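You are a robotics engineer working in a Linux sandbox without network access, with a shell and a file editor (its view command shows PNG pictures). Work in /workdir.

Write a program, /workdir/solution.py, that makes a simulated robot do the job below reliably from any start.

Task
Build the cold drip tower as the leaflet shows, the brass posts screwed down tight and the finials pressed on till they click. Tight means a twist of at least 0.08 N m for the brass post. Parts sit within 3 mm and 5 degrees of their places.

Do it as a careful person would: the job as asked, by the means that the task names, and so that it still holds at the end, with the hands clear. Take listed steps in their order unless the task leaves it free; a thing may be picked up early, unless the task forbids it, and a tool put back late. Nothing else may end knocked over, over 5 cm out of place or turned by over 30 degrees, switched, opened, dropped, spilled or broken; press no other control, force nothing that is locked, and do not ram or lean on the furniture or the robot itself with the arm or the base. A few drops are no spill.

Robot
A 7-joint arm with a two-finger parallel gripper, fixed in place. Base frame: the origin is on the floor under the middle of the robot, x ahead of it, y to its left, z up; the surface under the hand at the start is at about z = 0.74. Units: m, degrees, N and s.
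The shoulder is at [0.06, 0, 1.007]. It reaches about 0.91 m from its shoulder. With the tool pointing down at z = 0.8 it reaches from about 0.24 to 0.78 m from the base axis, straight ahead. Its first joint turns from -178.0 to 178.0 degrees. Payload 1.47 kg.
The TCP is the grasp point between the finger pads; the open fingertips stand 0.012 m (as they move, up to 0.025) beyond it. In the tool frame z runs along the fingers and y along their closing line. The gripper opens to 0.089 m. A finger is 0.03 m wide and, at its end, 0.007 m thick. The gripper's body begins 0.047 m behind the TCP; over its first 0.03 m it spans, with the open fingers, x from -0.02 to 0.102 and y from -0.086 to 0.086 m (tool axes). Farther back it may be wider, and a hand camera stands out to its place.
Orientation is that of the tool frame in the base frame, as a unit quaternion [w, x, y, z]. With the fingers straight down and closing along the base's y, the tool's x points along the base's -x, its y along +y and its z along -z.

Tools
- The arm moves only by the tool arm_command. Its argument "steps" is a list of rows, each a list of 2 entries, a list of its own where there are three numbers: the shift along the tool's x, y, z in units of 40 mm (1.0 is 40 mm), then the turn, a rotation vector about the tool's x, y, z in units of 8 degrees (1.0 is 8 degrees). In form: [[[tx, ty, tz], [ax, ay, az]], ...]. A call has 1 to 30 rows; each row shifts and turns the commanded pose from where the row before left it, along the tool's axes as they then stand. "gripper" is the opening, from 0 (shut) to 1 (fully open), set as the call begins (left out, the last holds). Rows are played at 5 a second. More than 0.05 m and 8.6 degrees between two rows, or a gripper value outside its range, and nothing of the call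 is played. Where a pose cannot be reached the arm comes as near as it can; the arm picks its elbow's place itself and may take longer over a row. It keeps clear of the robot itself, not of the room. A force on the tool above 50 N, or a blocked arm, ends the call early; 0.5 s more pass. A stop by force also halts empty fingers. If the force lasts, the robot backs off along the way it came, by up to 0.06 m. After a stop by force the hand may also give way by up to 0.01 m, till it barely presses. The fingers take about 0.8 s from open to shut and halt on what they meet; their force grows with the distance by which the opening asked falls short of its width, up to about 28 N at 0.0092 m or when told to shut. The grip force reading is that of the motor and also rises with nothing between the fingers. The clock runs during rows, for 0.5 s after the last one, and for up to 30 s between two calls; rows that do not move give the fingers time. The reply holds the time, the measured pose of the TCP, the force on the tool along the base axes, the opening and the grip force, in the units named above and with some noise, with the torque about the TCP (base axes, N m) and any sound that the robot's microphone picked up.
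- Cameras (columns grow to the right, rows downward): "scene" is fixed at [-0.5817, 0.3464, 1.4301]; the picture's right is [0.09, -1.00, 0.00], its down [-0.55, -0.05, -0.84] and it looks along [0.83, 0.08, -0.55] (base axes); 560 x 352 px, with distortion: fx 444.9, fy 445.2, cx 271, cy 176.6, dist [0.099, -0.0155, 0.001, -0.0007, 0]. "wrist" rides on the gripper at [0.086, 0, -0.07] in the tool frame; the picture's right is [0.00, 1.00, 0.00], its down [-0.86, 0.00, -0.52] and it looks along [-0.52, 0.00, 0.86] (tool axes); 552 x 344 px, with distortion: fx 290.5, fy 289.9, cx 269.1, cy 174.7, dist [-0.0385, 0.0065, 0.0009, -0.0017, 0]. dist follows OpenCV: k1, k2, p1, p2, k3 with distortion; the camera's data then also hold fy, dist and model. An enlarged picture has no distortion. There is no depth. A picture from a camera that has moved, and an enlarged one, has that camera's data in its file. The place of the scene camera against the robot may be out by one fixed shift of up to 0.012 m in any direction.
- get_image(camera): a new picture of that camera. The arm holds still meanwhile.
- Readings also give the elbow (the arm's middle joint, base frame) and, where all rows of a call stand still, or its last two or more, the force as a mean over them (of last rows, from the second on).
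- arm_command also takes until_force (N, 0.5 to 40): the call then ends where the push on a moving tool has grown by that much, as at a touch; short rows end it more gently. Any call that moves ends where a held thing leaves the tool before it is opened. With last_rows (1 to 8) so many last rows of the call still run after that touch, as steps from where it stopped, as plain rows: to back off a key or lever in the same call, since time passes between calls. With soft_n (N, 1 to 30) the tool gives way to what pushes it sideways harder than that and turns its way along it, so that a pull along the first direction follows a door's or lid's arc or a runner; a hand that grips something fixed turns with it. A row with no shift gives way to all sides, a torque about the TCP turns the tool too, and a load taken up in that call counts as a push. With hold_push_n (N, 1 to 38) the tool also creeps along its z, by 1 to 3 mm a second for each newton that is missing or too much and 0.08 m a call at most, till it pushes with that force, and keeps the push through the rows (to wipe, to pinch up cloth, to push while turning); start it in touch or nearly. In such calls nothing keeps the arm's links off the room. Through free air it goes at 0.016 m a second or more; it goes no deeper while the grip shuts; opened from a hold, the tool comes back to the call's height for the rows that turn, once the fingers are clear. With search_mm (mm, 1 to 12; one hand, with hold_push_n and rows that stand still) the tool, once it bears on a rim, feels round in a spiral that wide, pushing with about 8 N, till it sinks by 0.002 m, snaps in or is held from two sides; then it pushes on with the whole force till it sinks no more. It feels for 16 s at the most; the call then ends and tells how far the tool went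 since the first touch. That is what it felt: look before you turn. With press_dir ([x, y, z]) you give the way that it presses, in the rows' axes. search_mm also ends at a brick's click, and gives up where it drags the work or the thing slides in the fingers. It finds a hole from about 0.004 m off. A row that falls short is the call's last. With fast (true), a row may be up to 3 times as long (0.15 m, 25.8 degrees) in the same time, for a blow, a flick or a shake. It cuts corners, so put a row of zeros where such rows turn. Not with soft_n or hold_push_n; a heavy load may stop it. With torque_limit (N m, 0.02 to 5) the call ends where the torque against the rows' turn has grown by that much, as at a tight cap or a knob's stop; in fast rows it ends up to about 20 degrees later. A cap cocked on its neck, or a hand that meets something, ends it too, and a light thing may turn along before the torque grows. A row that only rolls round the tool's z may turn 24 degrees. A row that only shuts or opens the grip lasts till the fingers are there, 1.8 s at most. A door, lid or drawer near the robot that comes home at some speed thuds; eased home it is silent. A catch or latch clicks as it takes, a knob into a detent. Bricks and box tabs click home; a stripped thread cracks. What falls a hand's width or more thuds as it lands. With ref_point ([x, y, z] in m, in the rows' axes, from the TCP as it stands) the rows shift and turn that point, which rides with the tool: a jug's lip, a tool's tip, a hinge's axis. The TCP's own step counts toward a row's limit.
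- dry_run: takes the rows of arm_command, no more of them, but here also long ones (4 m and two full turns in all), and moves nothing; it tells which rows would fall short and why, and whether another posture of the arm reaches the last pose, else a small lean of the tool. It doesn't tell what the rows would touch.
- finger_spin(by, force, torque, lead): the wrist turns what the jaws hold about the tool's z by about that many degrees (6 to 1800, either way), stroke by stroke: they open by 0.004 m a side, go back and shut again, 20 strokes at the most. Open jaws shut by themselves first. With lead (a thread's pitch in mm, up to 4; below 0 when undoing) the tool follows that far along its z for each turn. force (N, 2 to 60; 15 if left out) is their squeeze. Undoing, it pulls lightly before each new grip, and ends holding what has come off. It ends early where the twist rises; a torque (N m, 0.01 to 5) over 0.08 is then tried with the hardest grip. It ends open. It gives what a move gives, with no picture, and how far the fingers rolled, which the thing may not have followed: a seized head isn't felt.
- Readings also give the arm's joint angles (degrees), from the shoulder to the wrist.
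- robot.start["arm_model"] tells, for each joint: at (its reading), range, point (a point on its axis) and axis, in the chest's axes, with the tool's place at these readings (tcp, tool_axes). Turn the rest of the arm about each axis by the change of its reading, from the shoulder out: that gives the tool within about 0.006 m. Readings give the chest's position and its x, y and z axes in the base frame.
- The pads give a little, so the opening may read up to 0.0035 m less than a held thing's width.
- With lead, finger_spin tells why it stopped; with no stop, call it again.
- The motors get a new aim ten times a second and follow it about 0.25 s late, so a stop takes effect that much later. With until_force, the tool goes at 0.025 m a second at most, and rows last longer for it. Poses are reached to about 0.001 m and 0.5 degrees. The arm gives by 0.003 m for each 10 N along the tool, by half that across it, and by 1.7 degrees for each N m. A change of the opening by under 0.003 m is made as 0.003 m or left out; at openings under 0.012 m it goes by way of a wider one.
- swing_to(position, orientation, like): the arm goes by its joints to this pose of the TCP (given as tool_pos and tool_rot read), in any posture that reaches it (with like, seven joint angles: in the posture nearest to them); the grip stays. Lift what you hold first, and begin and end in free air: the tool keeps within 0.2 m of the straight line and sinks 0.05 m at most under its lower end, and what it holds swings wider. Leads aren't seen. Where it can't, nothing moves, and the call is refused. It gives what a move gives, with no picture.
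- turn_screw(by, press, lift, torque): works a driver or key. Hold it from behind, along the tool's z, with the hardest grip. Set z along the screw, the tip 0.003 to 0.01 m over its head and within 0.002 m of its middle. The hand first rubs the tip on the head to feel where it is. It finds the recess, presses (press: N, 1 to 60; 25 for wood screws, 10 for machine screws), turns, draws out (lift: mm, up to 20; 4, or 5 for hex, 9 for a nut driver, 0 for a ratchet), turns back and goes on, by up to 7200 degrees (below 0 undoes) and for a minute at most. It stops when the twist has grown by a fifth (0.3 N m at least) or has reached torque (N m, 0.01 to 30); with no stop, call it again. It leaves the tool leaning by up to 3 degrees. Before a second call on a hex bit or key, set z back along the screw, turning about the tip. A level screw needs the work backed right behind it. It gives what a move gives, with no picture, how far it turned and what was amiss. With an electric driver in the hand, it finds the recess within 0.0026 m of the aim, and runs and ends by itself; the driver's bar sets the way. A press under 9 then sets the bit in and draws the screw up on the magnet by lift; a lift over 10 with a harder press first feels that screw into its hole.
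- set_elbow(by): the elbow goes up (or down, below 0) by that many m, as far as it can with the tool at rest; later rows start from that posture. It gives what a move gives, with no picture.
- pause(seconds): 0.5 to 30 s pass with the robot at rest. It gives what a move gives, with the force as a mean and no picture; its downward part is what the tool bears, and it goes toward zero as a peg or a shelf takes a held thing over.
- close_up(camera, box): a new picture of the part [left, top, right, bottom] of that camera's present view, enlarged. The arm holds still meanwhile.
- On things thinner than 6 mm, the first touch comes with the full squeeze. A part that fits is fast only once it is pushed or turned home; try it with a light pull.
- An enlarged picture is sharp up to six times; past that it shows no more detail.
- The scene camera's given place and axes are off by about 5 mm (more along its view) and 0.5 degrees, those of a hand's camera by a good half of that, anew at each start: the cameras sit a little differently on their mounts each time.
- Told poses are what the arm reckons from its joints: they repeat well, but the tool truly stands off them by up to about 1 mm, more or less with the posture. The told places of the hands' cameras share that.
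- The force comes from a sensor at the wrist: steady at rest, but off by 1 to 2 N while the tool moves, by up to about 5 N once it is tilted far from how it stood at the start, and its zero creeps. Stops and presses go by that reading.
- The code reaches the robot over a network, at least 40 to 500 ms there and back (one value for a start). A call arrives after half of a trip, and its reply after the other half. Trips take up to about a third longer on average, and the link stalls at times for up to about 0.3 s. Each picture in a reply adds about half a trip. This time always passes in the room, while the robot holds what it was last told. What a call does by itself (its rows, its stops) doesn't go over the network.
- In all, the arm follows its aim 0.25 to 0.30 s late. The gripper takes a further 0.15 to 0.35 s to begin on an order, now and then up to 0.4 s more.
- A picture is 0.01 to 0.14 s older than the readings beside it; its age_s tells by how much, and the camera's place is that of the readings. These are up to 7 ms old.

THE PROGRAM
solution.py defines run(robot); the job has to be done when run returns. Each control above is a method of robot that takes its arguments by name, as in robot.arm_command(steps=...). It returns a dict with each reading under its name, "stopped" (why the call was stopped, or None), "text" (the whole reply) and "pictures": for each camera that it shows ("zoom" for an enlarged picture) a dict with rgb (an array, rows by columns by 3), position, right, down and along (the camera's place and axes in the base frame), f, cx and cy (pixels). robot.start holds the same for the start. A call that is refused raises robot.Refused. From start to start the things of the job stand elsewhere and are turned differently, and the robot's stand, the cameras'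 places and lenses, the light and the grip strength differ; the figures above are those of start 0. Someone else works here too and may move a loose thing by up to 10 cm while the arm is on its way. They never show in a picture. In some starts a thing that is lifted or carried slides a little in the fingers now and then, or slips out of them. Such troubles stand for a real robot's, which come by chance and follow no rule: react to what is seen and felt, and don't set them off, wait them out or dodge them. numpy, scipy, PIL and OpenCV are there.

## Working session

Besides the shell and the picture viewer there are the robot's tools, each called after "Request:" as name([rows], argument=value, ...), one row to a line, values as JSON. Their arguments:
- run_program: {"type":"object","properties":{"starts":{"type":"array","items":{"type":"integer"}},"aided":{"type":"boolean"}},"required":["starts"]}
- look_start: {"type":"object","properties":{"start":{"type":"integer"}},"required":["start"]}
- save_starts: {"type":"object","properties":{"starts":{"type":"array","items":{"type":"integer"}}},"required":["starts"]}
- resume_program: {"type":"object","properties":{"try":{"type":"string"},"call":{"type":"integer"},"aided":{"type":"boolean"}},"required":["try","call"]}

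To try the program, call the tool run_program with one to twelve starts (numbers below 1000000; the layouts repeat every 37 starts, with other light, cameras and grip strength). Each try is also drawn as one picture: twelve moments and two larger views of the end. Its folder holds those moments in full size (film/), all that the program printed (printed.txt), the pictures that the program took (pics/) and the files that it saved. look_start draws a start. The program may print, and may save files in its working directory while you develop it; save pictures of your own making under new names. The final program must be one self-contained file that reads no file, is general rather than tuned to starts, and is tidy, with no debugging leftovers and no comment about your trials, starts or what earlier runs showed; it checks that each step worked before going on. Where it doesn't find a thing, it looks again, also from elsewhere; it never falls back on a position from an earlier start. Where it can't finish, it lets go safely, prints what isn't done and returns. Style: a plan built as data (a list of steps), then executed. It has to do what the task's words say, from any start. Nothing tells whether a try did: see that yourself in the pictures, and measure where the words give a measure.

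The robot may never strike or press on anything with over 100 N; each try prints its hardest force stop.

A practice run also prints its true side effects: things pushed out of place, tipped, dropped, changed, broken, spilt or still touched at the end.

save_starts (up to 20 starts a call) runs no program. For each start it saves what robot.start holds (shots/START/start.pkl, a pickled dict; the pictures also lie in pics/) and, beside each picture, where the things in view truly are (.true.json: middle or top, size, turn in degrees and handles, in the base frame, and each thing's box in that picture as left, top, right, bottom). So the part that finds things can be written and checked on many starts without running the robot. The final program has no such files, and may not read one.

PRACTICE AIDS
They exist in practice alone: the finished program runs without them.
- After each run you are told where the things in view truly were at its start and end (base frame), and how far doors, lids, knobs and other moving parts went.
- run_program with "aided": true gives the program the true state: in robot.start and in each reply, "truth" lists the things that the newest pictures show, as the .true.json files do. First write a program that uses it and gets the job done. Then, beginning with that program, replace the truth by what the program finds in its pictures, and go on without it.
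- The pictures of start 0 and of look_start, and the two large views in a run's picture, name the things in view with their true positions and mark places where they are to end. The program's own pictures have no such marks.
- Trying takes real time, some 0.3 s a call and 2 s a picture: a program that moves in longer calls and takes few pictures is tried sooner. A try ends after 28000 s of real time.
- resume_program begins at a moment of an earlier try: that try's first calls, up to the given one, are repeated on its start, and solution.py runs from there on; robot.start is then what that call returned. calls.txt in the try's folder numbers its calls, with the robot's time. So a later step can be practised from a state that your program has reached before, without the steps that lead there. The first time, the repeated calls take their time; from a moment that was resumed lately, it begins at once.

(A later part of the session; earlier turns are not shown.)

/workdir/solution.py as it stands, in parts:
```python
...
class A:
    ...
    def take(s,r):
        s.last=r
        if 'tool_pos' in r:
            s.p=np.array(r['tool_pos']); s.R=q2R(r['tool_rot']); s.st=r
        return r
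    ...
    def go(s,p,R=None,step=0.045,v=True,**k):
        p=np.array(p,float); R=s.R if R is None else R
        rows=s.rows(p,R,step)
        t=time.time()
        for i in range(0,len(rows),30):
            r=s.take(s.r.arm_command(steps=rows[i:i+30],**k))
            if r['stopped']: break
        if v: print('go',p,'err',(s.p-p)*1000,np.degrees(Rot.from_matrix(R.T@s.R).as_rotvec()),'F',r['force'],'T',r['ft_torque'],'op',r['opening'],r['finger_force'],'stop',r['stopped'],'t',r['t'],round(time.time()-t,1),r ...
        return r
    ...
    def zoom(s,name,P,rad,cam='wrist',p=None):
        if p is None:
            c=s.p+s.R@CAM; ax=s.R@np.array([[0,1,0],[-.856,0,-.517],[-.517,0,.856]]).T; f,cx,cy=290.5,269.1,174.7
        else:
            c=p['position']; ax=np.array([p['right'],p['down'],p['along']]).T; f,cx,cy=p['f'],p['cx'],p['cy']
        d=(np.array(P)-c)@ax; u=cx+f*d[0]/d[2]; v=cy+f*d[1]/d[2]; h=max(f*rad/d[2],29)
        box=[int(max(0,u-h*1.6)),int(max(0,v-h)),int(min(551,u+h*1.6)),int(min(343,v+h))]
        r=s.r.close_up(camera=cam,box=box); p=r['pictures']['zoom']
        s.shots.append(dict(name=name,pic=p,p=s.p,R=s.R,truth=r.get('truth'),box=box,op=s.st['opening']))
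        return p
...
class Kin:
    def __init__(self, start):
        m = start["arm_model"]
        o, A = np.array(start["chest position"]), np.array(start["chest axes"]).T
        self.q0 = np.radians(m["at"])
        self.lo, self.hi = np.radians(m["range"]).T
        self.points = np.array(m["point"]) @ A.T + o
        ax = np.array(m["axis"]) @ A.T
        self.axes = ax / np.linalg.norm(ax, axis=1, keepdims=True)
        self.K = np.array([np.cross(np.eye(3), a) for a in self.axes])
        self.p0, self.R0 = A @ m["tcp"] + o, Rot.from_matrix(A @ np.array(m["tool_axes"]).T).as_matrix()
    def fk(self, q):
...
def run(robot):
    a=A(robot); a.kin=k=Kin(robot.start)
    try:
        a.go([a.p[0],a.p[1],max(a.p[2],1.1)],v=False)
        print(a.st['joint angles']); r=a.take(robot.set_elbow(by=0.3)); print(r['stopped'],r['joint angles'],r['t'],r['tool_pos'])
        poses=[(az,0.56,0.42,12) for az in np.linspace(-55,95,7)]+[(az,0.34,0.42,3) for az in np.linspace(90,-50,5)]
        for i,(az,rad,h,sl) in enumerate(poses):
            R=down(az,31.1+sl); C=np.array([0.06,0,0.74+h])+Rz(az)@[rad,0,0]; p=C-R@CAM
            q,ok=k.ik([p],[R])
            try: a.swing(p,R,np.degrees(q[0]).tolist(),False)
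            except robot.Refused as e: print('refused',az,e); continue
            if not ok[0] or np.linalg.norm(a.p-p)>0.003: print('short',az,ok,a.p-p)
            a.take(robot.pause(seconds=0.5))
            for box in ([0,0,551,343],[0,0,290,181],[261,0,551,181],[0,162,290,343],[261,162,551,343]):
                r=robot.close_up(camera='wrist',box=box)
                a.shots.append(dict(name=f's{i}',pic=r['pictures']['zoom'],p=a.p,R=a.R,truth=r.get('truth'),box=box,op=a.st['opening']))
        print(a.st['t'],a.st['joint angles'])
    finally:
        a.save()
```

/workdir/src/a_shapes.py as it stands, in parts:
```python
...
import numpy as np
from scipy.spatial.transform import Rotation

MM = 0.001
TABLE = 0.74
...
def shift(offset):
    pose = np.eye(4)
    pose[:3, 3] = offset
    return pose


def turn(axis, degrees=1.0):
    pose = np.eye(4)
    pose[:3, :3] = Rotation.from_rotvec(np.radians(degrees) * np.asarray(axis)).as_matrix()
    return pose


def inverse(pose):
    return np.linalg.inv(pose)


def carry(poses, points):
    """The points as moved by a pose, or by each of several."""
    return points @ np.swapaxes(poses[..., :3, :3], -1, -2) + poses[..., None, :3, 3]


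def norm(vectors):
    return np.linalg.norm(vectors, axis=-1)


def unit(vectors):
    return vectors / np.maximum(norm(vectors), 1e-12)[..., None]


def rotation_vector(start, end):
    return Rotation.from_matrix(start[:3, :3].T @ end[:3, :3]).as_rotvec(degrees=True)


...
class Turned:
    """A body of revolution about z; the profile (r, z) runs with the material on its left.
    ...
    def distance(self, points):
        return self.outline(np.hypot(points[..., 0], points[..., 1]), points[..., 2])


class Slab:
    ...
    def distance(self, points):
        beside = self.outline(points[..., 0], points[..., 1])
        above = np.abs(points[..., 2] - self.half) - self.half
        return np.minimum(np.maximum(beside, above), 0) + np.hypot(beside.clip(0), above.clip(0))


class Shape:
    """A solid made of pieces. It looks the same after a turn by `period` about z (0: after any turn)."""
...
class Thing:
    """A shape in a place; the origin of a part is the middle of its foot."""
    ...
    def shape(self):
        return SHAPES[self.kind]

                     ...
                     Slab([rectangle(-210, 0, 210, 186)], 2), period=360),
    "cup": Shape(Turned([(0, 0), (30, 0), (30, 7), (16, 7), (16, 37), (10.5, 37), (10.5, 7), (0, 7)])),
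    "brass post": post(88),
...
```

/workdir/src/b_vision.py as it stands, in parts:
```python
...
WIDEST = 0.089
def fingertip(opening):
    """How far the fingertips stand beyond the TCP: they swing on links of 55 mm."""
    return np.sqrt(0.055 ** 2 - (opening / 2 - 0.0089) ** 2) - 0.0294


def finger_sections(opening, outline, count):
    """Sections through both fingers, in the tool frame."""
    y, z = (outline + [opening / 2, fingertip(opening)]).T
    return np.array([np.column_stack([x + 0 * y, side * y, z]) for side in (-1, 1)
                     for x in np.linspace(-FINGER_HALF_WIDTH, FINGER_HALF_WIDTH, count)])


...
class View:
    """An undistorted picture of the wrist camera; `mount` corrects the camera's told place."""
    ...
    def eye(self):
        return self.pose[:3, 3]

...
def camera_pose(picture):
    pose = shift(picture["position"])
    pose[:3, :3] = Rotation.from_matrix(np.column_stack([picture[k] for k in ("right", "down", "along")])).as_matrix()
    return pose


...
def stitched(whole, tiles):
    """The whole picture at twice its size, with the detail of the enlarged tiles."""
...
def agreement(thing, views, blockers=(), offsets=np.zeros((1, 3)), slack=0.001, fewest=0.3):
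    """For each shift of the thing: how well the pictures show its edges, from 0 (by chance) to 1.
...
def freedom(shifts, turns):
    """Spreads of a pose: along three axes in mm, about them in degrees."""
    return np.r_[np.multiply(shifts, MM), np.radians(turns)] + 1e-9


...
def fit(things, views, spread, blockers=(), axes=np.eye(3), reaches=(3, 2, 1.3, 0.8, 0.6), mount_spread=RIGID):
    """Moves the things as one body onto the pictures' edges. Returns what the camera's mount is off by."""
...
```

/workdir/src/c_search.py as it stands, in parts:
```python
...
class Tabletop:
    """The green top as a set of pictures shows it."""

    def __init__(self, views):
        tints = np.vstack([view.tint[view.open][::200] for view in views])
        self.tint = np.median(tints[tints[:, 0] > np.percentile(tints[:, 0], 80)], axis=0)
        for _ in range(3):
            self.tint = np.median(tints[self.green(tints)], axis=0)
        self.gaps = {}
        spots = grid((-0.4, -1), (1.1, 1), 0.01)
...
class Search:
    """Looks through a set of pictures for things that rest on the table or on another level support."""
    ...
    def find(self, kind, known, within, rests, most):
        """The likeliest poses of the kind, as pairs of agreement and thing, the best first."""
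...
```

```bash
cd /workdir && python3 - <<'E'
s=open('src/a_shapes.py').read()
s=s.replace('''    "cup": Shape''','''    "robot": Shape(Turned([(0, 0), (70, 0), (70, 180), (95, 220), (95, 320), (0, 320)])),
    "cup": Shape''')
open('src/a_shapes.py','w').write(s)
E
cat > src/d_motion.py <<'E'


# ---------------------------------------------------------------- the arm and the room round it

class Trouble(Exception):
    """Something did not go as meant; the step may be tried again."""


class Arm:
    """The arm's kinematics, for postures with the elbow up and the joints well within their ranges."""
    LOWEST = np.array([-170, -55, 0, 24, -110, 12, -180])
    HIGHEST = np.array([170, 100, 0, 158, 110, 155, 180])
    ROLL_LIMIT = 162

    def __init__(self, start):
        model, chest = start["arm_model"], np.array(start["chest axes"]).T
        self.at = np.array(model["at"])
        self.points = np.array(model["point"]) @ chest.T + start["chest position"]
        self.axes = unit(np.array(model["axis"]) @ chest.T)
        self.tcp = chest @ model["tcp"] + start["chest position"]
        self.tool_axes = Rotation.from_matrix(chest @ np.array(model["tool_axes"]).T).as_matrix()
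        self.foot = np.r_[self.points[0, :2], TABLE]

    def forward(self, joints):
        """For each set of joint angles: the tool's pose, a point on each joint's axis, and those axes."""
        rotation, offset = np.tile(np.eye(3), (len(joints), 1, 1)), np.zeros((len(joints), 3))
        points, axes = [], []
        for point, axis, change in zip(self.points, self.axes, np.radians(joints - self.at).T[..., None, None]):
            points.append(rotation @ point + offset)
            axes.append(rotation @ axis)
            skew = np.cross(np.eye(3), axis)
            rotation = rotation @ (np.eye(3) + np.sin(change) * skew + (1 - np.cos(change)) * (skew @ skew))
            offset = points[-1] - rotation @ point
        tools = np.tile(np.eye(4), (len(joints), 1, 1))
        tools[:, :3, :3], tools[:, :3, 3] = rotation @ self.tool_axes, rotation @ self.tcp + offset
        return tools, np.stack(points, 1), np.stack(axes, 1)

    def solve(self, tools):
        """Joint angles for the tool's poses, and whether they reach them (whatever the last joint's range)."""
        place, way, used = tools[:, :3, 3], tools[:, :3, 2], [0, 1, 3, 4, 5]
        wrist = place - 0.2 * way - self.foot
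        joints = np.tile([0.0, 15, 0, 100, 0, 65, 0], (len(tools), 1))
        joints[:, 0] = np.degrees(np.arctan2(wrist[:, 1], wrist[:, 0]))
        for _ in range(16):
            now, points, axes = self.forward(joints)
            error = np.hstack([place - now[:, :3, 3], 0.3 * (way - now[:, :3, 2])])
            if np.abs(error).max(initial=0) < 1e-4:
                break
            slope = np.concatenate([np.cross(axes, now[:, None, :3, 3] - points),
                                    0.3 * np.cross(axes, now[:, None, :3, 2])], 2)[:, used]
            step = np.linalg.solve(slope @ slope.transpose(0, 2, 1) + 1e-4 * np.eye(5), slope @ error[..., None])
            joints[:, used] += np.degrees(step / np.maximum(1, np.abs(step).max(1, keepdims=True) / 0.4))[..., 0]
            joints = joints.clip(self.LOWEST, self.HIGHEST)
        along_x, along_y, _ = np.einsum("nij,ni->jn", now[:, :3, :3], tools[:, :3, 0])
        joints[:, 6] = np.degrees(np.arctan2(along_y, along_x))
        return joints, norm(error) < 0.001

    def forearm(self, joints):
        """Balls (x, y, z, radius) that fill the forearm and the wrist."""
        _, points, axes = self.forward(joints)
        centres = [points[:, 4] - back * axes[:, 4] for back in np.arange(0.05, 0.36, 0.05)]
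        centres += [points[:, 5] + side * axes[:, 5] for side in (-0.035, 0.035)]
        return np.dstack([np.stack(centres, 1), np.full((len(joints), len(centres)), 0.065)])


def hand_balls(opening):
    """Balls (x, y, z, radius) that fill the hand, in the tool frame."""
    rim = [(0, -40), (0, -32), (0, -24), (0, -16), (0, -8), (0, 0), (4, 0), (8, 0), (8, -7), (8, -14), (13, -19),
           (13, -27), (14, -36)]
    pads = finger_sections(opening, np.array(rim) * MM, 5).reshape(-1, 3)
    half, tip = opening / 2 / MM, fingertip(opening) / MM
    quarter = [(6, half + 13, tip - 48, 13), (6, half + 22, tip - 60, 13), (0, 38 + 0.72 * half, -68, 19),
               (10, 8, -59, 14), (10, 25, -59, 14), (10, 42, -59, 14), (0, 25, -85, 33), (0, 15, -120, 42)]
    balls = [(x * a, y * b, z, r) for x, y, z, r in quarter for a in (-1, 1) for b in (-1, 1)]
    balls += [(0, 0, -160, 48), (0, 0, -200, 52), (0, 0, -245, 56), (0, 0, -280, 50), (62, 0, -98, 16)]
    balls += [(x, y, z, r) for x, z, r in ((88, -78, 25), (-47, -82, 21), (-47, -108, 21)) for y in (-7, 7)]
    return np.vstack([np.pad(pads, ((0, 0), (0, 1))), np.unique(balls, axis=0) * MM])


def gaps(arm, tools, balls, obstacles):
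    """For each pose of the tool: its joint angles, whether it is reached, and the gaps to the table and obstacles."""
    joints, reached = arm.solve(tools)
    forearm = arm.forearm(joints)
    centres = np.hstack([carry(tools, balls[:, :3]), forearm[..., :3]])
    radii = np.hstack([np.tile(balls[:, 3], (len(tools), 1)), forearm[..., 3]])
    columns = [(centres[..., 2] - radii).min(1) - TABLE]
    for obstacle in [Thing("robot", shift(arm.foot)), *obstacles]:
        distances = norm(centres - obstacle.middle) - obstacle.shape.size / 2 - radii
        near = distances < 0.04
        distances[near] = obstacle.distance(centres[near]) - radii[near]
        columns.append(distances.min(1))
    return joints, reached, np.column_stack(columns)


def paced(path, stride):
    """Poses along a path, one row apart, closer together at its ends."""
    path = np.array(path)
    rotations = Rotation.from_matrix(path[:, :3, :3])
    turned = np.degrees((rotations[:-1].inv() * rotations[1:]).magnitude())
    marks = np.r_[0, np.cumsum(np.maximum(norm(np.diff(path[:, :3, 3], axis=0)) / stride, turned / 8) + 1e-6)]
    sizes = np.r_[0.5, np.ones(int(marks[-1])), 0.5] if marks[-1] > 0.3 else np.ones(1)
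    at = (np.cumsum(sizes) / sizes.sum() * marks[-1]).clip(0, marks[-1])
    poses = np.array([shift([np.interp(mark, marks, path[:, i, 3]) for i in range(3)]) for mark in at])
    poses[:, :3, :3] = Slerp(marks, rotations)(at).as_matrix()
    return list(poses)


def route(arm, start, joints, goal, balls, obstacles, floor):
    """Three legs (up, across, down) that keep clear of the obstacles, with the joints turning evenly; or None."""
    (last,), (reached,) = arm.solve(goal[None])
    if not reached or abs(last[6]) > arm.ROLL_LIMIT + 8:
        return None
    path = arm.forward(np.linspace(joints, last, 3 + int(np.abs(last - joints) @ [9, 9, 3, 9, 4, 4, 2] / 20)))[0]
    path[0], path[-1] = start, goal
    needed = path[:, 2, 3].copy()
    for _ in range(24):
        _, reached, gap = gaps(arm, path, balls, obstacles)
        short = np.maximum(floor - gap[:, 0], 0.02 * (gap[:, 2:] < 0.02).any(1))
        if short.max() < 0.001:
            clear = reached[1:].all() and gap[1:, 1].min() > 0
            return [[start, path[0]], path, [path[-1], goal]] if clear else None
        needed = np.where(short > 0, path[:, 2, 3] + short, needed)
        arch = np.minimum(np.maximum.accumulate(needed), np.maximum.accumulate(needed[::-1])[::-1])
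        path[:, 2, 3] = np.maximum(needed, uniform_filter1d(maximum_filter1d(arch, 3), 3))
    return None


class Hand:
    """The robot's controls and its latest readings."""
    STILL = [[0, 0, 0], [0, 0, 0]]

    def __init__(self, robot):
        self.robot, self.reading = robot, robot.start
        self.arm = Arm(robot.start)
        self.lens = robot.start["pictures"]["wrist"]
        self.camera = inverse(self.tool) @ camera_pose(self.lens)
        self.mount = np.eye(4)

    def call(self, control, **arguments):
        try:
            reply = getattr(self.robot, control)(**arguments)
        except self.robot.Refused as refusal:
            raise Trouble(f"{control} was refused: {refusal}") from None
        self.reading = {**self.reading, **reply}
        return reply

    @property
    def tool(self):
        pose = shift(self.reading["tool_pos"])
        pose[:3, :3] = Rotation.from_quat(self.reading["tool_rot"], scalar_first=True).as_matrix()
        return pose

    @property
    def opening(self):
        return self.reading["opening"]

    @property
    def joints(self):
        return np.array(self.reading["joint angles"])

    def rows(self, poses):
        return [[((after[:3, 3] - before[:3, 3]) @ before[:3, :3] / 0.04).tolist(),
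                 (rotation_vector(before, after) / 8).tolist()] for before, after in zip([self.tool, *poses], poses)]

    def follow(self, legs, stride=0.045, **options):
        """Plays the legs and waits for the arm to settle; stops at the first call that ends early."""
        rows = self.rows([pose for leg in legs for pose in paced(leg, stride)]) + [self.STILL] * 2
        for first in range(0, len(rows), 30):
            reply = self.call("arm_command", steps=rows[first:first + 30], **options)
            if reply["stopped"]:
                break
        return reply

    def feel(self, goal, force, stride=0.004):
        """Goes straight toward the goal, slowly, till it is there or meets that force."""
        return self.follow([[self.tool, goal]], stride, until_force=force)

    def grip(self, opening):
        self.call("arm_command", steps=[self.STILL] * 4, gripper=float(np.clip(opening / WIDEST, 0, 1)))

    def raise_elbow(self):
        elbow = self.arm.forward(self.arm.solve(self.tool[None])[0])[1][0, 3]
        if norm(elbow - self.reading["elbow"]) > 0.035:
            self.call("set_elbow", by=0.3)

    def picture(self, middle=(0.5, 0.5), share=1.0):
        """An undistorted picture of that share of the wrist camera's view."""
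        size = np.array(self.lens["rgb"].shape[1::-1]) - 1
        share = np.clip(share, 1 / 6, 1)
        low = np.clip(np.subtract(middle, share / 2), 0, 1 - share)
        box = [int(edge) for edge in np.r_[low * size, (low + share) * size]]
        return self.call("close_up", camera="wrist", box=box)["pictures"]["zoom"]

    def view(self, things, margin=0.012):
        """A view enlarged on the things."""
        camera = self.tool @ self.camera
        local = (np.vstack([thing.skin for thing in things]) - camera[:3, 3]) @ camera[:3, :3]
        corners = np.vstack([(local[:, :2] + side) / local[:, 2:].clip(0.02) for side in (-margin, margin)])
        pixels = corners * self.lens["f"] + [self.lens["cx"], self.lens["cy"]]
        shares = (pixels / self.lens["rgb"].shape[1::-1]).clip(0, 1)
        picture = self.picture((shares.min(0) + shares.max(0)) / 2, np.ptp(shares, axis=0).max())
        return View(picture, self.tool, self.opening, self.mount)

    def wide_view(self):
        """All that the camera sees, in double detail."""
        whole, tiles = self.picture(), [self.picture(corner, 0.53) for corner in product((0, 1), (0, 1))]
        return View(stitched(whole, tiles), self.tool, self.opening, self.mount)

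    def looking(self, point, azimuth, slant, distance):
        """The tool's pose that puts the camera that far from the point, looking at it."""
        camera = shift(point) @ turn(Z, azimuth) @ turn(Y, slant) @ shift(distance * Z) @ turn(unit(X - Y), 180)
        return camera @ inverse(self.camera)
E
sed -i 's/^from scipy.spatial.transform import Rotation$/from scipy.ndimage import maximum_filter1d, uniform_filter1d\nfrom scipy.spatial.transform import Rotation, Slerp/' src/a_shapes.py
cat > dev/e7.py <<'E'


import pickle, time
np.set_printoptions(precision=4, suppress=True, linewidth=200)
def bearing(way): return np.degrees(np.arctan2(way[1], way[0]))
def run(robot):
    h=Hand(robot); arm=h.arm; out=dict(views=[],cal=[],truth={})
    def keep(v,key):
        out[key].append(dict(png=cv2.imencode('.png',np.uint8(v.rgb.clip(0,255)+.5))[1],f=v.f,centre=v.centre,told=v.told,tool=h.tool,opening=h.opening))
        for t in h.reading.get('truth') or []: out['truth'][(t['name'],tuple(t['centre']))]=t
        return v
    def travel(goal,obst,floor):
        h.raise_elbow()
        legs=route(arm,h.tool,h.joints,goal,hand_balls(0),obst,floor)
        if legs is None: print('no route'); return False
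        r=h.follow(legs,gripper=0)
        e=norm(h.tool[:3,3]-goal[:3,3])
        if r['stopped'] or e>0.002: print('short',r['stopped'],e,h.joints)
        return True
    try:
        top=h.tool; top[2,3]=max(top[2,3],1.08); h.follow([[h.tool,top]],gripper=0)
        V=[]; t=time.time()
        P=[h.looking(arm.foot+turn(Z,a)[:3,0]*0.65,a,-12,0.43) for a in np.linspace(-58,98,7)]+[h.looking(arm.foot+turn(Z,a)[:3,0]*0.37,a,15,0.44) for a in np.linspace(92,-52,6)]
        for p in P:
            if travel(p,[],0.27): V.append(keep(h.wide_view(),'views'))
        top=Tabletop(V); se=Search(V,top); W=(arm.foot,0.95)
        v,base=se.find('base',[],W,[np.eye(4)],2)[0]; v2,leaf=se.find('leaflet',[base],W,[np.eye(4)],2)[0]
        b=bearing(base.middle-arm.foot); C=[]
        for az,sl,d,off in [(120,31,0.25,0),(60,31,0.35,0.12),(0,31,0.25,-0.05),(-60,31,0.35,-0.12),(-120,31,0.25,0.07),(-145,8,0.28,-0.05),(145,50,0.3,0.05)][::-1]:
            p=h.looking(base.middle,b+az,sl,d)@shift(off*Y)
            if gaps(arm,p[None],hand_balls(0),[leaf])[2].min()>0.02 and travel(p,[base,leaf],0.16): C.append(keep(h.view([base],0.02),'cal'))
            else: print('skip',az)
        M=fit([base],C,freedom((5,5,0),(0,0,5)),reaches=(8,6,4,3,2,1.5,1,0.8,0.6),mount_spread=freedom((4,4,4),(.5,.5,.5)))
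        print(round(v,2),round(v2,2),top.tint,M[:3,3]*1000,rotation_vector(np.eye(4),M),agreement(base,C),h.reading['t'],round(time.time()-t))
    finally:
        pickle.dump(out,open('data.pkl','wb'))
E
cat src/a_shapes.py src/b_vision.py src/c_search.py src/d_motion.py dev/e7.py > solution.py; python3 -c "
exec(open('solution.py').read())
s=pickle.load(open('shots/5/start.pkl','rb'))
class R: start=s
h=Hand(R); arm=h.arm; print(h.camera)
P=np.array([h.looking(arm.foot+turn(Z,a)[:3,0]*0.65,a,-12,0.43) for a in (-58,98)]+[h.looking(arm.foot+turn(Z,a)[:3,0]*0.37,a,15,0.44) for a in (92,)])
print(arm.solve(P),P[:,:3,3]); t=time.time()
L=route(arm,h.tool,arm.solve(h.tool[None])[0][0],P[0],hand_balls(0),[],0.27); print(time.time()-t,len(L[1]),L[1][::5,:3,3], len(h.rows([p for l in L for p in paced(l,0.045)])))
"
```

```text
[[-0.0009 -0.8568 -0.5157  0.0865]
 [ 1.     -0.0004 -0.0011 -0.0002]
 [ 0.0007 -0.5157  0.8568 -0.0703]
 [ 0.      0.      0.      1.    ]]
(array([[-58.0586, -11.3826,   0.    , 135.1589,  -0.0905,  13.1823,   0.0179],
       [ 97.9414, -11.3826,   0.    , 135.1589,  -0.0905,  13.1823,   0.0179],
       [ 91.9545, -24.1832,   0.    , 127.9361,  -0.0412,  60.2056,  -0.047 ]]), array([ True,  True,  True])) [[ 0.3487 -0.4626  1.0502]
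 [-0.0156  0.5401  1.0502]
 [ 0.0457  0.42    1.0735]]
0.013095855712890625 65 [[ 0.4599  0.0504  1.0351]
 [ 0.4772  0.0152  1.0361]
 [ 0.4908 -0.0227  1.0369]
 [ 0.5004 -0.0628  1.0375]
 [ 0.5058 -0.1046  1.0376]
 [ 0.5066 -0.1477  1.0376]
 [ 0.5027 -0.1916  1.0376]
 [ 0.4939 -0.2355  1.0377]
 [ 0.4801 -0.279   1.0388]
 [ 0.4615 -0.3214  1.0398]
 [ 0.438  -0.3622  1.0405]
 [ 0.41   -0.4007  1.0406]
 [ 0.3776 -0.4365  1.0452]] 34
```

Request:
run_program(starts=[38,2,3,41,42,7,45,9,13,14], aided=true)

```text
start 38: the program ran to its end; ended at 157 s after 94 calls; force stops 0; side effects: none; picture: runs/012_start38/film.png
truly, at the start (base frame, m): black post middle [0.459, 0.404, 0.816], turned -90.0 degrees; black post middle [0.459, 0.334, 0.816], turned -90.0 degrees; black post middle [0.459, 0.264, 0.816], turned -90.0 degrees; walnut yoke middle [0.463, -0.207, 0.746], turned -78.0 degrees; maple yoke middle [0.464, -0.453, 0.746], turned 20.0 degrees; amber flask middle [0.322, -0.129, 0.776], turned -154.0 degrees; brew cylinder middle [0.247, -0.033, 0.774], turned 126.0 degrees; steel sieve middle [0.29, -0.291, 0.761], turned 99.0 degrees; china spreader middle [0.311, -0.394, 0.748], turned 160.0 degrees; drip valve middle [0.222, 0.084, 0.756], turned -62.0 degrees; water cylinder middle [0.24, 0.268, 0.774], turned -173.0 degrees; walnut lid middle [0.249, 0.459, 0.754], turned 175.0 degrees; brass post middle [0.394, 0.404, 0.807], turned -90.0 degrees; brass finial middle [0.582, 0.341, 0.75], turned -174.0 degrees; brass post middle [0.394, 0.334, 0.807], turned -90.0 degrees; brass finial middle [0.24, 0.359, 0.75], turned 126.0 degrees
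truly, at the end (base frame, m): black post middle [0.459, 0.404, 0.816], turned -90.0 degrees; black post middle [0.459, 0.334, 0.816], turned -90.0 degrees; black post middle [0.459, 0.264, 0.816], turned -90.0 degrees; walnut yoke middle [0.463, -0.207, 0.746], turned -78.0 degrees; maple yoke middle [0.464, -0.453, 0.746], turned 20.0 degrees; amber flask middle [0.322, -0.129, 0.776], turned -154.0 degrees; brew cylinder middle [0.247, -0.033, 0.774], turned 126.0 degrees; steel sieve middle [0.29, -0.291, 0.761], turned 99.0 degrees; china spreader middle [0.311, -0.394, 0.748], turned 160.0 degrees; drip valve middle [0.222, 0.084, 0.756], turned -62.0 degrees; water cylinder middle [0.24, 0.268, 0.774], turned -173.0 degrees; walnut lid middle [0.249, 0.459, 0.754], turned 175.0 degrees; brass post middle [0.394, 0.404, 0.807], turned -90.0 degrees; brass finial middle [0.582, 0.341, 0.75], turned -174.0 degrees; brass post middle [0.394, 0.334, 0.807], turned -90.0 degrees; brass finial middle [0.24, 0.359, 0.75], turned 126.0 degrees
no route
skip 145
no route
skip -120
0.61 0.74 [0.1222 0.1636] [ 0.6825  1.7191 -5.2153] [-0.0964  0.0116  0.0144] [0.9006] 156.2 440

start 2: the program ran to its end; ended at 102 s after 99 calls; force stops 0; side effects: none; picture: runs/012_start2/film.png
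truly, at the start (base frame, m): black post middle [0.626, 0.236, 0.816], turned -101.0 degrees; black post middle [0.613, 0.167, 0.816], turned -101.0 degrees; black post middle [0.599, 0.099, 0.816], turned -101.0 degrees; walnut yoke middle [0.472, -0.322, 0.746], turned -91.0 degrees; maple yoke middle [0.642, -0.516, 0.746], turned -172.0 degrees; amber flask middle [0.625, -0.107, 0.776], turned 83.0 degrees; brew cylinder middle [0.607, -0.19, 0.774], turned -103.0 degrees; steel sieve middle [0.357, -0.302, 0.761], turned 102.0 degrees; china spreader middle [0.336, -0.433, 0.748], turned 72.0 degrees; drip valve middle [0.308, -0.155, 0.764], turned 55.0 degrees; water cylinder middle [0.369, 0.307, 0.774], turned -130.0 degrees; walnut lid middle [0.651, 0.375, 0.754], turned 78.0 degrees; brass post middle [0.562, 0.248, 0.807], turned -101.0 degrees; brass finial middle [0.584, 0.039, 0.75], turned 123.0 degrees; brass post middle [0.549, 0.18, 0.807], turned -101.0 degrees; brass finial middle [0.411, 0.122, 0.75], turned 120.0 degrees
truly, at the end (base frame, m): black post middle [0.599, 0.099, 0.816], turned -101.0 degrees; walnut yoke middle [0.472, -0.322, 0.746], turned -91.0 degrees; maple yoke middle [0.642, -0.516, 0.746], turned -172.0 degrees; amber flask middle [0.625, -0.107, 0.776], turned 83.0 degrees; brew cylinder middle [0.607, -0.19, 0.774], turned -103.0 degrees; steel sieve middle [0.357, -0.302, 0.761], turned 102.0 degrees; china spreader middle [0.336, -0.433, 0.748], turned 72.0 degrees; drip valve middle [0.308, -0.155, 0.764], turned 55.0 degrees; water cylinder middle [0.369, 0.307, 0.774], turned -130.0 degrees; brass finial middle [0.584, 0.039, 0.75], turned 123.0 degrees; brass finial middle [0.411, 0.122, 0.75], turned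 120.0 degrees; brass finial middle [0.245, 0.196, 0.75], turned -118.0 degrees; tower base middle [0.46, -0.09, 0.758], turned -90.0 degrees; valve holder middle [0.325, 0.08, 0.759], turned -90.0 degrees; peg board middle [0.549, 0.18, 0.75], turned -101.0 degrees; leaflet middle [0.804, -0.023, 0.873], turned -94.0 degrees
0.68 0.76 [0.1071 0.1785] [ 2.2414 -0.6738  2.0456] [ 0.182  -0.232  -0.0615] [0.7062] 101.8 425

start 3: the program did not end by itself; ended at 67 s after 84 calls; force stops 0; side effects: none; picture: runs/012_start3/film.png
truly, at the start (base frame, m): black post middle [0.272, 0.617, 0.816], turned -41.0 degrees; black post middle [0.325, 0.571, 0.816], turned -41.0 degrees; black post middle [0.377, 0.525, 0.816], turned -41.0 degrees; walnut yoke middle [0.669, 0.153, 0.746], turned 143.0 degrees; maple yoke middle [0.799, -0.021, 0.746], turned -170.0 degrees; amber flask middle [0.626, 0.316, 0.776], turned -100.0 degrees; brew cylinder middle [0.516, 0.114, 0.774], turned -110.0 degrees; steel sieve middle [0.6, -0.068, 0.761], turned 60.0 degrees; china spreader middle [0.305, 0.192, 0.748], turned 142.0 degrees; drip valve middle [0.494, 0.475, 0.764], turned 79.0 degrees; water cylinder middle [0.358, 0.362, 0.774], turned 103.0 degrees; walnut lid middle [0.109, 0.628, 0.754], turned -8.0 degrees; brass post middle [0.229, 0.569, 0.807], turned -41.0 degrees; brass finial middle [0.426, 0.581, 0.75], turned 134.0 degrees; brass post middle [0.282, 0.522, 0.807], turned -41.0 degrees; brass finial middle [0.104, 0.446, 0.75], turned -152.0 degrees
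truly, at the end (base frame, m): black post middle [0.272, 0.617, 0.816], turned -41.0 degrees; black post middle [0.325, 0.571, 0.816], turned -41.0 degrees; black post middle [0.377, 0.525, 0.816], turned -41.0 degrees; walnut yoke middle [0.669, 0.153, 0.746], turned 143.0 degrees; maple yoke middle [0.799, -0.021, 0.746], turned -170.0 degrees; amber flask middle [0.626, 0.316, 0.776], turned -100.0 degrees; brew cylinder middle [0.516, 0.114, 0.774], turned -110.0 degrees; steel sieve middle [0.6, -0.068, 0.761], turned 60.0 degrees; china spreader middle [0.305, 0.192, 0.748], turned 142.0 degrees; drip valve middle [0.494, 0.475, 0.764], turned 79.0 degrees; water cylinder middle [0.358, 0.362, 0.774], turned 103.0 degrees; walnut lid middle [0.109, 0.628, 0.754], turned -8.0 degrees; brass post middle [0.229, 0.569, 0.807], turned -41.0 degrees; brass finial middle [0.426, 0.581, 0.75], turned 134.0 degrees; brass post middle [0.282, 0.522, 0.807], turned -41.0 degrees; brass finial middle [0.104, 0.446, 0.75], turned -152.0 degrees
short None 0.00446839435934857 [-23.6 -14.  -34.8 133.9 -23.5  15.4  17.2]

start 41: the program ran to its end; ended at 202 s after 102 calls; force stops 0; side effects: none; picture: runs/012_start41/film.png
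truly, at the start (base frame, m): black post middle [0.57, 0.23, 0.816], turned -90.0 degrees; black post middle [0.57, 0.16, 0.816], turned -90.0 degrees; black post middle [0.57, 0.09, 0.816], turned -90.0 degrees; walnut yoke middle [0.552, -0.333, 0.746], turned -71.0 degrees; maple yoke middle [0.607, -0.508, 0.746], turned 91.0 degrees; amber flask middle [0.354, -0.362, 0.776], turned -127.0 degrees; brew cylinder middle [0.467, -0.611, 0.774], turned -170.0 degrees; steel sieve middle [0.341, -0.567, 0.761], turned 128.0 degrees; china spreader middle [0.4, -0.276, 0.748], turned 98.0 degrees; drip valve middle [0.465, 0.34, 0.764], turned -127.0 degrees; water cylinder middle [0.358, 0.149, 0.774], turned -92.0 degrees; walnut lid middle [0.371, 0.357, 0.754], turned 59.0 degrees; brass post middle [0.505, 0.23, 0.807], turned -90.0 degrees; brass finial middle [0.526, 0.007, 0.75], turned 62.0 degrees; brass post middle [0.505, 0.16, 0.807], turned -90.0 degrees; brass finial middle [0.638, 0.064, 0.75], turned 90.0 degrees
truly, at the end (base frame, m): black post middle [0.57, 0.23, 0.816], turned -90.0 degrees; black post middle [0.57, 0.16, 0.816], turned -90.0 degrees; black post middle [0.57, 0.09, 0.816], turned -90.0 degrees; walnut yoke middle [0.552, -0.333, 0.746], turned -71.0 degrees; maple yoke middle [0.607, -0.508, 0.746], turned 91.0 degrees; amber flask middle [0.354, -0.362, 0.776], turned -127.0 degrees; steel sieve middle [0.341, -0.567, 0.761], turned 128.0 degrees; china spreader middle [0.4, -0.276, 0.748], turned 98.0 degrees; drip valve middle [0.465, 0.34, 0.764], turned -127.0 degrees; water cylinder middle [0.358, 0.149, 0.774], turned -92.0 degrees; walnut lid middle [0.371, 0.357, 0.754], turned 59.0 degrees; brass post middle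 [0.505, 0.23, 0.807], turned -90.0 degrees; brass finial middle [0.526, 0.007, 0.75], turned 62.0 degrees; brass post middle [0.505, 0.16, 0.807], turned -90.0 degrees; brass finial middle [0.638, 0.064, 0.75], turned 90.0 degrees; brass post middle [0.505, 0.09, 0.807], turned -90.0 degrees
0.72 0.79 [0.1379 0.1449] [-1.932   1.0271 -0.1195] [-0.3575  0.1932  0.2134] [0.8838] 201.2 460

start 42: the program ran to its end; ended at 129 s after 99 calls; force stops 0; side effects: none; picture: runs/012_start42/film.png
truly, at the start (base frame, m): black post middle [0.547, 0.342, 0.816], turned -95.0 degrees; black post middle [0.541, 0.273, 0.816], turned -95.0 degrees; black post middle [0.534, 0.203, 0.816], turned -95.0 degrees; walnut yoke middle [0.509, -0.249, 0.746], turned -60.0 degrees; maple yoke middle [0.623, -0.507, 0.746], turned -129.0 degrees; amber flask middle [0.611, -0.007, 0.776], turned -160.0 degrees; brew cylinder middle [0.297, -0.322, 0.774], turned -99.0 degrees; steel sieve middle [0.408, -0.485, 0.761], turned 98.0 degrees; china spreader middle [0.298, -0.232, 0.748], turned 59.0 degrees; drip valve middle [0.262, -0.069, 0.764], turned 114.0 degrees; water cylinder middle [0.3, 0.317, 0.774], turned -32.0 degrees; walnut lid middle [0.334, 0.477, 0.754], turned -160.0 degrees; brass post middle [0.483, 0.348, 0.807], turned -95.0 degrees; brass finial middle [0.575, 0.126, 0.75], turned 114.0 degrees; brass post middle [0.476, 0.279, 0.807], turned -95.0 degrees; brass finial middle [0.513, 0.089, 0.75], turned 108.0 degrees
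truly, at the end (base frame, m): black post middle [0.547, 0.342, 0.816], turned -95.0 degrees; black post middle [0.541, 0.273, 0.816], turned -95.0 degrees; black post middle [0.534, 0.203, 0.816], turned -95.0 degrees; walnut yoke middle [0.509, -0.249, 0.746], turned -60.0 degrees; amber flask middle [0.611, -0.007, 0.776], turned -160.0 degrees; brew cylinder middle [0.297, -0.322, 0.774], turned -99.0 degrees; steel sieve middle [0.408, -0.485, 0.761], turned 98.0 degrees; china spreader middle [0.298, -0.232, 0.748], turned 59.0 degrees; drip valve middle [0.262, -0.069, 0.764], turned 114.0 degrees; water cylinder middle [0.3, 0.317, 0.774], turned -32.0 degrees; walnut lid middle [0.334, 0.477, 0.754], turned -160.0 degrees; brass post middle [0.483, 0.348, 0.807], turned -95.0 degrees; brass finial middle [0.575, 0.126, 0.75], turned 114.0 degrees; brass post middle [0.476, 0.279, 0.807], turned -95.0 degrees; brass finial middle [0.513, 0.089, 0.75], turned 108.0 degrees; brass post middle [0.469, 0.209, 0.807], turned -95.0 degrees
0.74 0.77 [0.106  0.1634] [-0.2347 -2.4795  2.0826] [-0.1047  0.0352  0.3773] [0.8968] 127.7 440

start 7: the program did not end by itself; ended at 61 s after 85 calls; force stops 0; side effects: none; picture: runs/012_start7/film.png
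truly, at the start (base frame, m): black post middle [0.511, 0.239, 0.816], turned -87.0 degrees; black post middle [0.515, 0.169, 0.816], turned -87.0 degrees; black post middle [0.518, 0.1, 0.816], turned -87.0 degrees; walnut yoke middle [0.526, -0.332, 0.746], turned -70.0 degrees; maple yoke middle [0.526, -0.623, 0.746], turned 142.0 degrees; amber flask middle [0.258, -0.515, 0.776], turned 46.0 degrees; brew cylinder middle [0.351, -0.379, 0.774], turned 17.0 degrees; steel sieve middle [0.389, -0.458, 0.761], turned -94.0 degrees; china spreader middle [0.557, -0.479, 0.748], turned 163.0 degrees; drip valve middle [0.248, -0.236, 0.764], turned 109.0 degrees; water cylinder middle [0.283, 0.197, 0.774], turned -20.0 degrees; walnut lid middle [0.253, -0.083, 0.754], turned 146.0 degrees; brass post middle [0.446, 0.236, 0.807], turned -87.0 degrees; brass finial middle [0.565, 0.165, 0.75], turned 159.0 degrees; brass post middle [0.45, 0.167, 0.807], turned -87.0 degrees; brass finial middle [0.299, 0.307, 0.75], turned 95.0 degrees
truly, at the end (base frame, m): black post middle [0.511, 0.239, 0.816], turned -87.0 degrees; black post middle [0.515, 0.169, 0.816], turned -87.0 degrees; black post middle [0.518, 0.1, 0.816], turned -87.0 degrees; walnut yoke middle [0.526, -0.332, 0.746], turned -70.0 degrees; maple yoke middle [0.526, -0.623, 0.746], turned 142.0 degrees; amber flask middle [0.258, -0.515, 0.776], turned 46.0 degrees; brew cylinder middle [0.351, -0.379, 0.774], turned 17.0 degrees; steel sieve middle [0.389, -0.458, 0.761], turned -94.0 degrees; china spreader middle [0.557, -0.479, 0.748], turned 163.0 degrees; drip valve middle [0.248, -0.236, 0.764], turned 109.0 degrees; water cylinder middle [0.283, 0.197, 0.774], turned -20.0 degrees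; walnut lid middle [0.253, -0.083, 0.754], turned 146.0 degrees; brass post middle [0.446, 0.236, 0.807], turned -87.0 degrees; brass finial middle [0.565, 0.165, 0.75], turned 159.0 degrees; brass post middle [0.45, 0.167, 0.807], turned -87.0 degrees; brass finial middle [0.299, 0.307, 0.75], turned 95.0 degrees

start 45: the program ran to its end; ended at 153 s after 96 calls; force stops 0; side effects: none; picture: runs/012_start45/film.png
truly, at the start (base frame, m): black post middle [0.477, 0.457, 0.816], turned -89.0 degrees; black post middle [0.478, 0.387, 0.816], turned -89.0 degrees; black post middle [0.48, 0.317, 0.816], turned -89.0 degrees; walnut yoke middle [0.486, -0.182, 0.746], turned -79.0 degrees; maple yoke middle [0.614, -0.4, 0.746], turned -117.0 degrees; amber flask middle [0.261, -0.079, 0.776], turned -105.0 degrees; brew cylinder middle [0.435, -0.317, 0.774], turned -8.0 degrees; steel sieve middle [0.259, -0.33, 0.761], turned 63.0 degrees; china spreader middle [0.306, -0.175, 0.748], turned 113.0 degrees; drip valve middle [0.454, 0.206, 0.764], turned -171.0 degrees; water cylinder middle [0.254, 0.019, 0.774], turned -164.0 degrees; walnut lid middle [0.37, 0.211, 0.754], turned 130.0 degrees; brass post middle [0.412, 0.456, 0.807], turned -89.0 degrees; brass finial middle [0.508, 0.241, 0.75], turned 112.0 degrees; brass post middle [0.413, 0.386, 0.807], turned -89.0 degrees; brass finial middle [0.591, 0.452, 0.75], turned 59.0 degrees
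truly, at the end (base frame, m): walnut yoke middle [0.486, -0.182, 0.746], turned -79.0 degrees; maple yoke middle [0.614, -0.4, 0.746], turned -117.0 degrees; amber flask middle [0.261, -0.079, 0.776], turned -105.0 degrees; brew cylinder middle [0.435, -0.317, 0.774], turned -8.0 degrees; steel sieve middle [0.259, -0.33, 0.761], turned 63.0 degrees; china spreader middle [0.306, -0.175, 0.748], turned 113.0 degrees; drip valve middle [0.454, 0.206, 0.764], turned -171.0 degrees; water cylinder middle [0.254, 0.019, 0.774], turned -164.0 degrees; walnut lid middle [0.37, 0.211, 0.754], turned 130.0 degrees; brass finial middle [0.508, 0.241, 0.75], turned 112.0 degrees; brass finial middle [0.333, 0.365, 0.762], turned -31.0 degrees; tower base middle [0.41, 0.06, 0.758], turned -90.0 degrees; valve holder middle [0.275, 0.23, 0.759], turned -90.0 degrees; leaflet middle [0.709, 0.031, 0.873], turned -91.0 degrees; peg board middle [0.413, 0.386, 0.75], turned -89.0 degrees
short None 0.0027011223506750556 [-21.1 -14.4 -37.4 134.1 -26.3  15.1  19.6]
short None 0.002016385069265775 [ 80.2 -12.3  18.3 135.1  13.   13.8 -10. ]
no route
skip 145
no route
skip -120
0.7 0.55 [0.123  0.1583] [1.1909 1.155  5.5154] [-0.3812 -0.3341  0.2362] [0.8808] 152.2 440

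start 9: the program ran to its end; ended at 178 s after 101 calls; force stops 0; side effects: none; picture: runs/012_start9/film.png
truly, at the start (base frame, m): black post middle [0.143, 0.75, 0.816], turned -39.0 degrees; black post middle [0.198, 0.706, 0.816], turned -39.0 degrees; black post middle [0.252, 0.662, 0.816], turned -39.0 degrees; walnut yoke middle [0.564, 0.232, 0.746], turned -114.0 degrees; maple yoke middle [0.694, 0.111, 0.746], turned 41.0 degrees; amber flask middle [0.271, 0.229, 0.776], turned -90.0 degrees; brew cylinder middle [0.477, 0.05, 0.774], turned -63.0 degrees; steel sieve middle [0.556, -0.018, 0.761], turned 10.0 degrees; china spreader middle [0.367, 0.153, 0.748], turned 91.0 degrees; drip valve middle [0.21, 0.455, 0.764], turned 19.0 degrees; water cylinder middle [0.393, 0.517, 0.774], turned 130.0 degrees; walnut lid middle [-0.075, 0.593, 0.754], turned 131.0 degrees; brass post middle [0.102, 0.699, 0.807], turned -39.0 degrees; brass finial middle [0.276, 0.496, 0.75], turned -129.0 degrees; brass post middle [0.157, 0.655, 0.807], turned -39.0 degrees; brass finial middle [0.021, 0.674, 0.75], turned 144.0 degrees
truly, at the end (base frame, m): black post middle [0.143, 0.75, 0.816], turned -39.0 degrees; black post middle [0.198, 0.706, 0.816], turned -39.0 degrees; black post middle [0.252, 0.662, 0.816], turned -39.0 degrees; walnut yoke middle [0.564, 0.232, 0.746], turned -114.0 degrees; maple yoke middle [0.694, 0.111, 0.746], turned 41.0 degrees; amber flask middle [0.271, 0.229, 0.776], turned -90.0 degrees; brew cylinder middle [0.477, 0.05, 0.774], turned -63.0 degrees; steel sieve middle [0.556, -0.018, 0.761], turned 10.0 degrees; china spreader middle [0.367, 0.153, 0.748], turned 91.0 degrees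; drip valve middle [0.21, 0.455, 0.764], turned 19.0 degrees; water cylinder middle [0.393, 0.517, 0.774], turned 130.0 degrees; walnut lid middle [-0.075, 0.593, 0.754], turned 131.0 degrees; brass post middle [0.102, 0.699, 0.807], turned -39.0 degrees; brass finial middle [0.276, 0.496, 0.75], turned -129.0 degrees; brass post middle [0.157, 0.655, 0.807], turned -39.0 degrees; brass finial middle [0.021, 0.674, 0.75], turned 144.0 degrees
short None 0.002370545929725146 [  54.3  -13.9   18.8  144.3  -17.6   39.6 -110.7]
0.79 0.74 [0.0824 0.1775] [-1.5138  1.0161 -0.4729] [0.1038 0.1039 0.2272] [0.8795] 177.0 449

start 13: the program did not end by itself; ended at 90 s after 87 calls; force stops 0; side effects: none; picture: runs/012_start13/film.png
truly, at the start (base frame, m): black post middle [0.114, 0.692, 0.816], turned -8.0 degrees; black post middle [0.183, 0.682, 0.816], turned -8.0 degrees; black post middle [0.252, 0.673, 0.816], turned -8.0 degrees; walnut yoke middle [0.531, 0.228, 0.746], turned 47.0 degrees; maple yoke middle [0.784, 0.242, 0.746], turned 43.0 degrees; amber flask middle [0.243, 0.279, 0.776], turned -103.0 degrees; brew cylinder middle [0.548, -0.027, 0.774], turned 27.0 degrees; steel sieve middle [0.632, -0.109, 0.761], turned -29.0 degrees; china spreader middle [0.422, 0.173, 0.748], turned 136.0 degrees; drip valve middle [0.055, 0.401, 0.764], turned -120.0 degrees; water cylinder middle [0.258, 0.432, 0.774], turned -38.0 degrees; walnut lid middle [-0.016, 0.523, 0.754], turned 44.0 degrees; brass post middle [0.105, 0.627, 0.807], turned -8.0 degrees; brass finial middle [0.374, 0.562, 0.75], turned -129.0 degrees; brass post middle [0.174, 0.618, 0.807], turned -8.0 degrees; brass finial middle [0.065, 0.51, 0.75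], turned 49.0 degrees
truly, at the end (base frame, m): black post middle [0.114, 0.692, 0.816], turned -8.0 degrees; black post middle [0.183, 0.682, 0.816], turned -8.0 degrees; black post middle [0.252, 0.673, 0.816], turned -8.0 degrees; walnut yoke middle [0.531, 0.228, 0.746], turned 47.0 degrees; maple yoke middle [0.784, 0.242, 0.746], turned 43.0 degrees; amber flask middle [0.243, 0.279, 0.776], turned -103.0 degrees; brew cylinder middle [0.548, -0.027, 0.774], turned 27.0 degrees; steel sieve middle [0.632, -0.109, 0.761], turned -29.0 degrees; china spreader middle [0.422, 0.173, 0.748], turned 136.0 degrees; drip valve middle [0.055, 0.401, 0.764], turned -120.0 degrees; water cylinder middle [0.258, 0.432, 0.774], turned -38.0 degrees; walnut lid middle [-0.016, 0.523, 0.754], turned 44.0 degrees; brass post middle [0.105, 0.627, 0.807], turned -8.0 degrees; brass finial middle [0.374, 0.562, 0.75], turned -129.0 degrees; brass post middle [0.174, 0.618, 0.807], turned -8.0 degrees; brass finial middle [0.065, 0.51, 0.75], turned 49.0 degrees
short None 0.002560904223840559 [-11.1 -16.5 -47.2 133.2 -33.4  17.1  24.5]
short None 0.0022494037568683584 [ 68.  -13.5  30.5 134.7  20.6  14.6 -15.4]

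start 14: the program ran to its end; ended at 117 s after 102 calls; force stops 0; side effects: none; picture: runs/012_start14/film.png
truly, at the start (base frame, m): black post middle [0.627, 0.356, 0.816], turned -91.0 degrees; black post middle [0.626, 0.286, 0.816], turned -91.0 degrees; black post middle [0.625, 0.216, 0.816], turned -91.0 degrees; walnut yoke middle [0.563, -0.24, 0.746], turned -101.0 degrees; maple yoke middle [0.486, -0.499, 0.746], turned 168.0 degrees; amber flask middle [0.282, -0.206, 0.776], turned -141.0 degrees; brew cylinder middle [0.356, -0.321, 0.774], turned 3.0 degrees; steel sieve middle [0.399, -0.248, 0.761], turned -179.0 degrees; china spreader middle [0.325, -0.034, 0.748], turned -7.0 degrees; drip valve middle [0.459, 0.1, 0.764], turned -166.0 degrees; water cylinder middle [0.358, 0.26, 0.774], turned -135.0 degrees; walnut lid middle [0.317, 0.399, 0.754], turned -52.0 degrees; brass post middle [0.562, 0.357, 0.807], turned -91.0 degrees; brass finial middle [0.504, 0.204, 0.762], turned -112.0 degrees; brass post middle [0.561, 0.287, 0.807], turned -91.0 degrees; brass finial middle [0.576, 0.039, 0.75], turned 68.0 degrees
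truly, at the end (base frame, m): black post middle [0.627, 0.356, 0.816], turned -91.0 degrees; black post middle [0.626, 0.286, 0.816], turned -91.0 degrees; black post middle [0.625, 0.216, 0.816], turned -91.0 degrees; walnut yoke middle [0.563, -0.24, 0.746], turned -101.0 degrees; maple yoke middle [0.486, -0.499, 0.746], turned 168.0 degrees; amber flask middle [0.282, -0.206, 0.776], turned -141.0 degrees; brew cylinder middle [0.356, -0.321, 0.774], turned 3.0 degrees; steel sieve middle [0.399, -0.248, 0.761], turned -179.0 degrees; china spreader middle [0.325, -0.034, 0.748], turned -7.0 degrees; drip valve middle [0.459, 0.1, 0.764], turned -166.0 degrees; water cylinder middle [0.358, 0.26, 0.774], turned -135.0 degrees; walnut lid middle [0.317, 0.399, 0.754], turned -52.0 degrees; brass post middle [0.562, 0.357, 0.807], turned -91.0 degrees; brass finial middle [0.504, 0.204, 0.762], turned -112.0 degrees; brass post middle [0.561, 0.287, 0.807], turned -91.0 degrees; brass finial middle [0.576, 0.039, 0.75], turned 68.0 degrees
0.73 0.75 [0.0872 0.1479] [3.571  0.4618 2.3438] [ 0.0971 -0.0662  0.0106] [0.8837] 116.0 437
```

```bash
cd /workdir && for n in 3 7 13; do echo == $n; ls runs/012_start$n; tail -3 runs/012_start$n/printed.txt; tail -2 runs/012_start$n/calls.txt; done; dmesg 2>/dev/null | grep -i -E "oom|killed" | tail -5; free -m; env | grep -i thread; python3 -c "
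import resource
r=lambda:resource.getrusage(resource.RUSAGE_SELF).ru_maxrss//1024
import cv2,numpy,scipy.ndimage,scipy.spatial.transform; print(r(),cv2.getNumThreads())
exec(open('src/a_shapes.py').read()); print(r())"
```

```text
== 3
calls.txt
film
film.png
pics
printed.txt
solution.py
short None 0.00446839435934857 [-23.6 -14.  -34.8 133.9 -23.5  15.4  17.2]
83 67.0 s close_up
84 67.2 s close_up
== 7
calls.txt
film
film.png
pics
printed.txt
solution.py
84 51.5 s close_up
85 61.4 s set_elbow
== 13
calls.txt
film
film.png
pics
printed.txt
solution.py
short None 0.002560904223840559 [-11.1 -16.5 -47.2 133.2 -33.4  17.1  24.5]
short None 0.0022494037568683584 [ 68.  -13.5  30.5 134.7  20.6  14.6 -15.4]
86 58.5 s close_up
87 89.6 s set_elbow
               total        used        free      shared  buff/cache   available
Mem:            3984         326        3711          13         141        3658
Swap:              0           0           0
77 2
207
```

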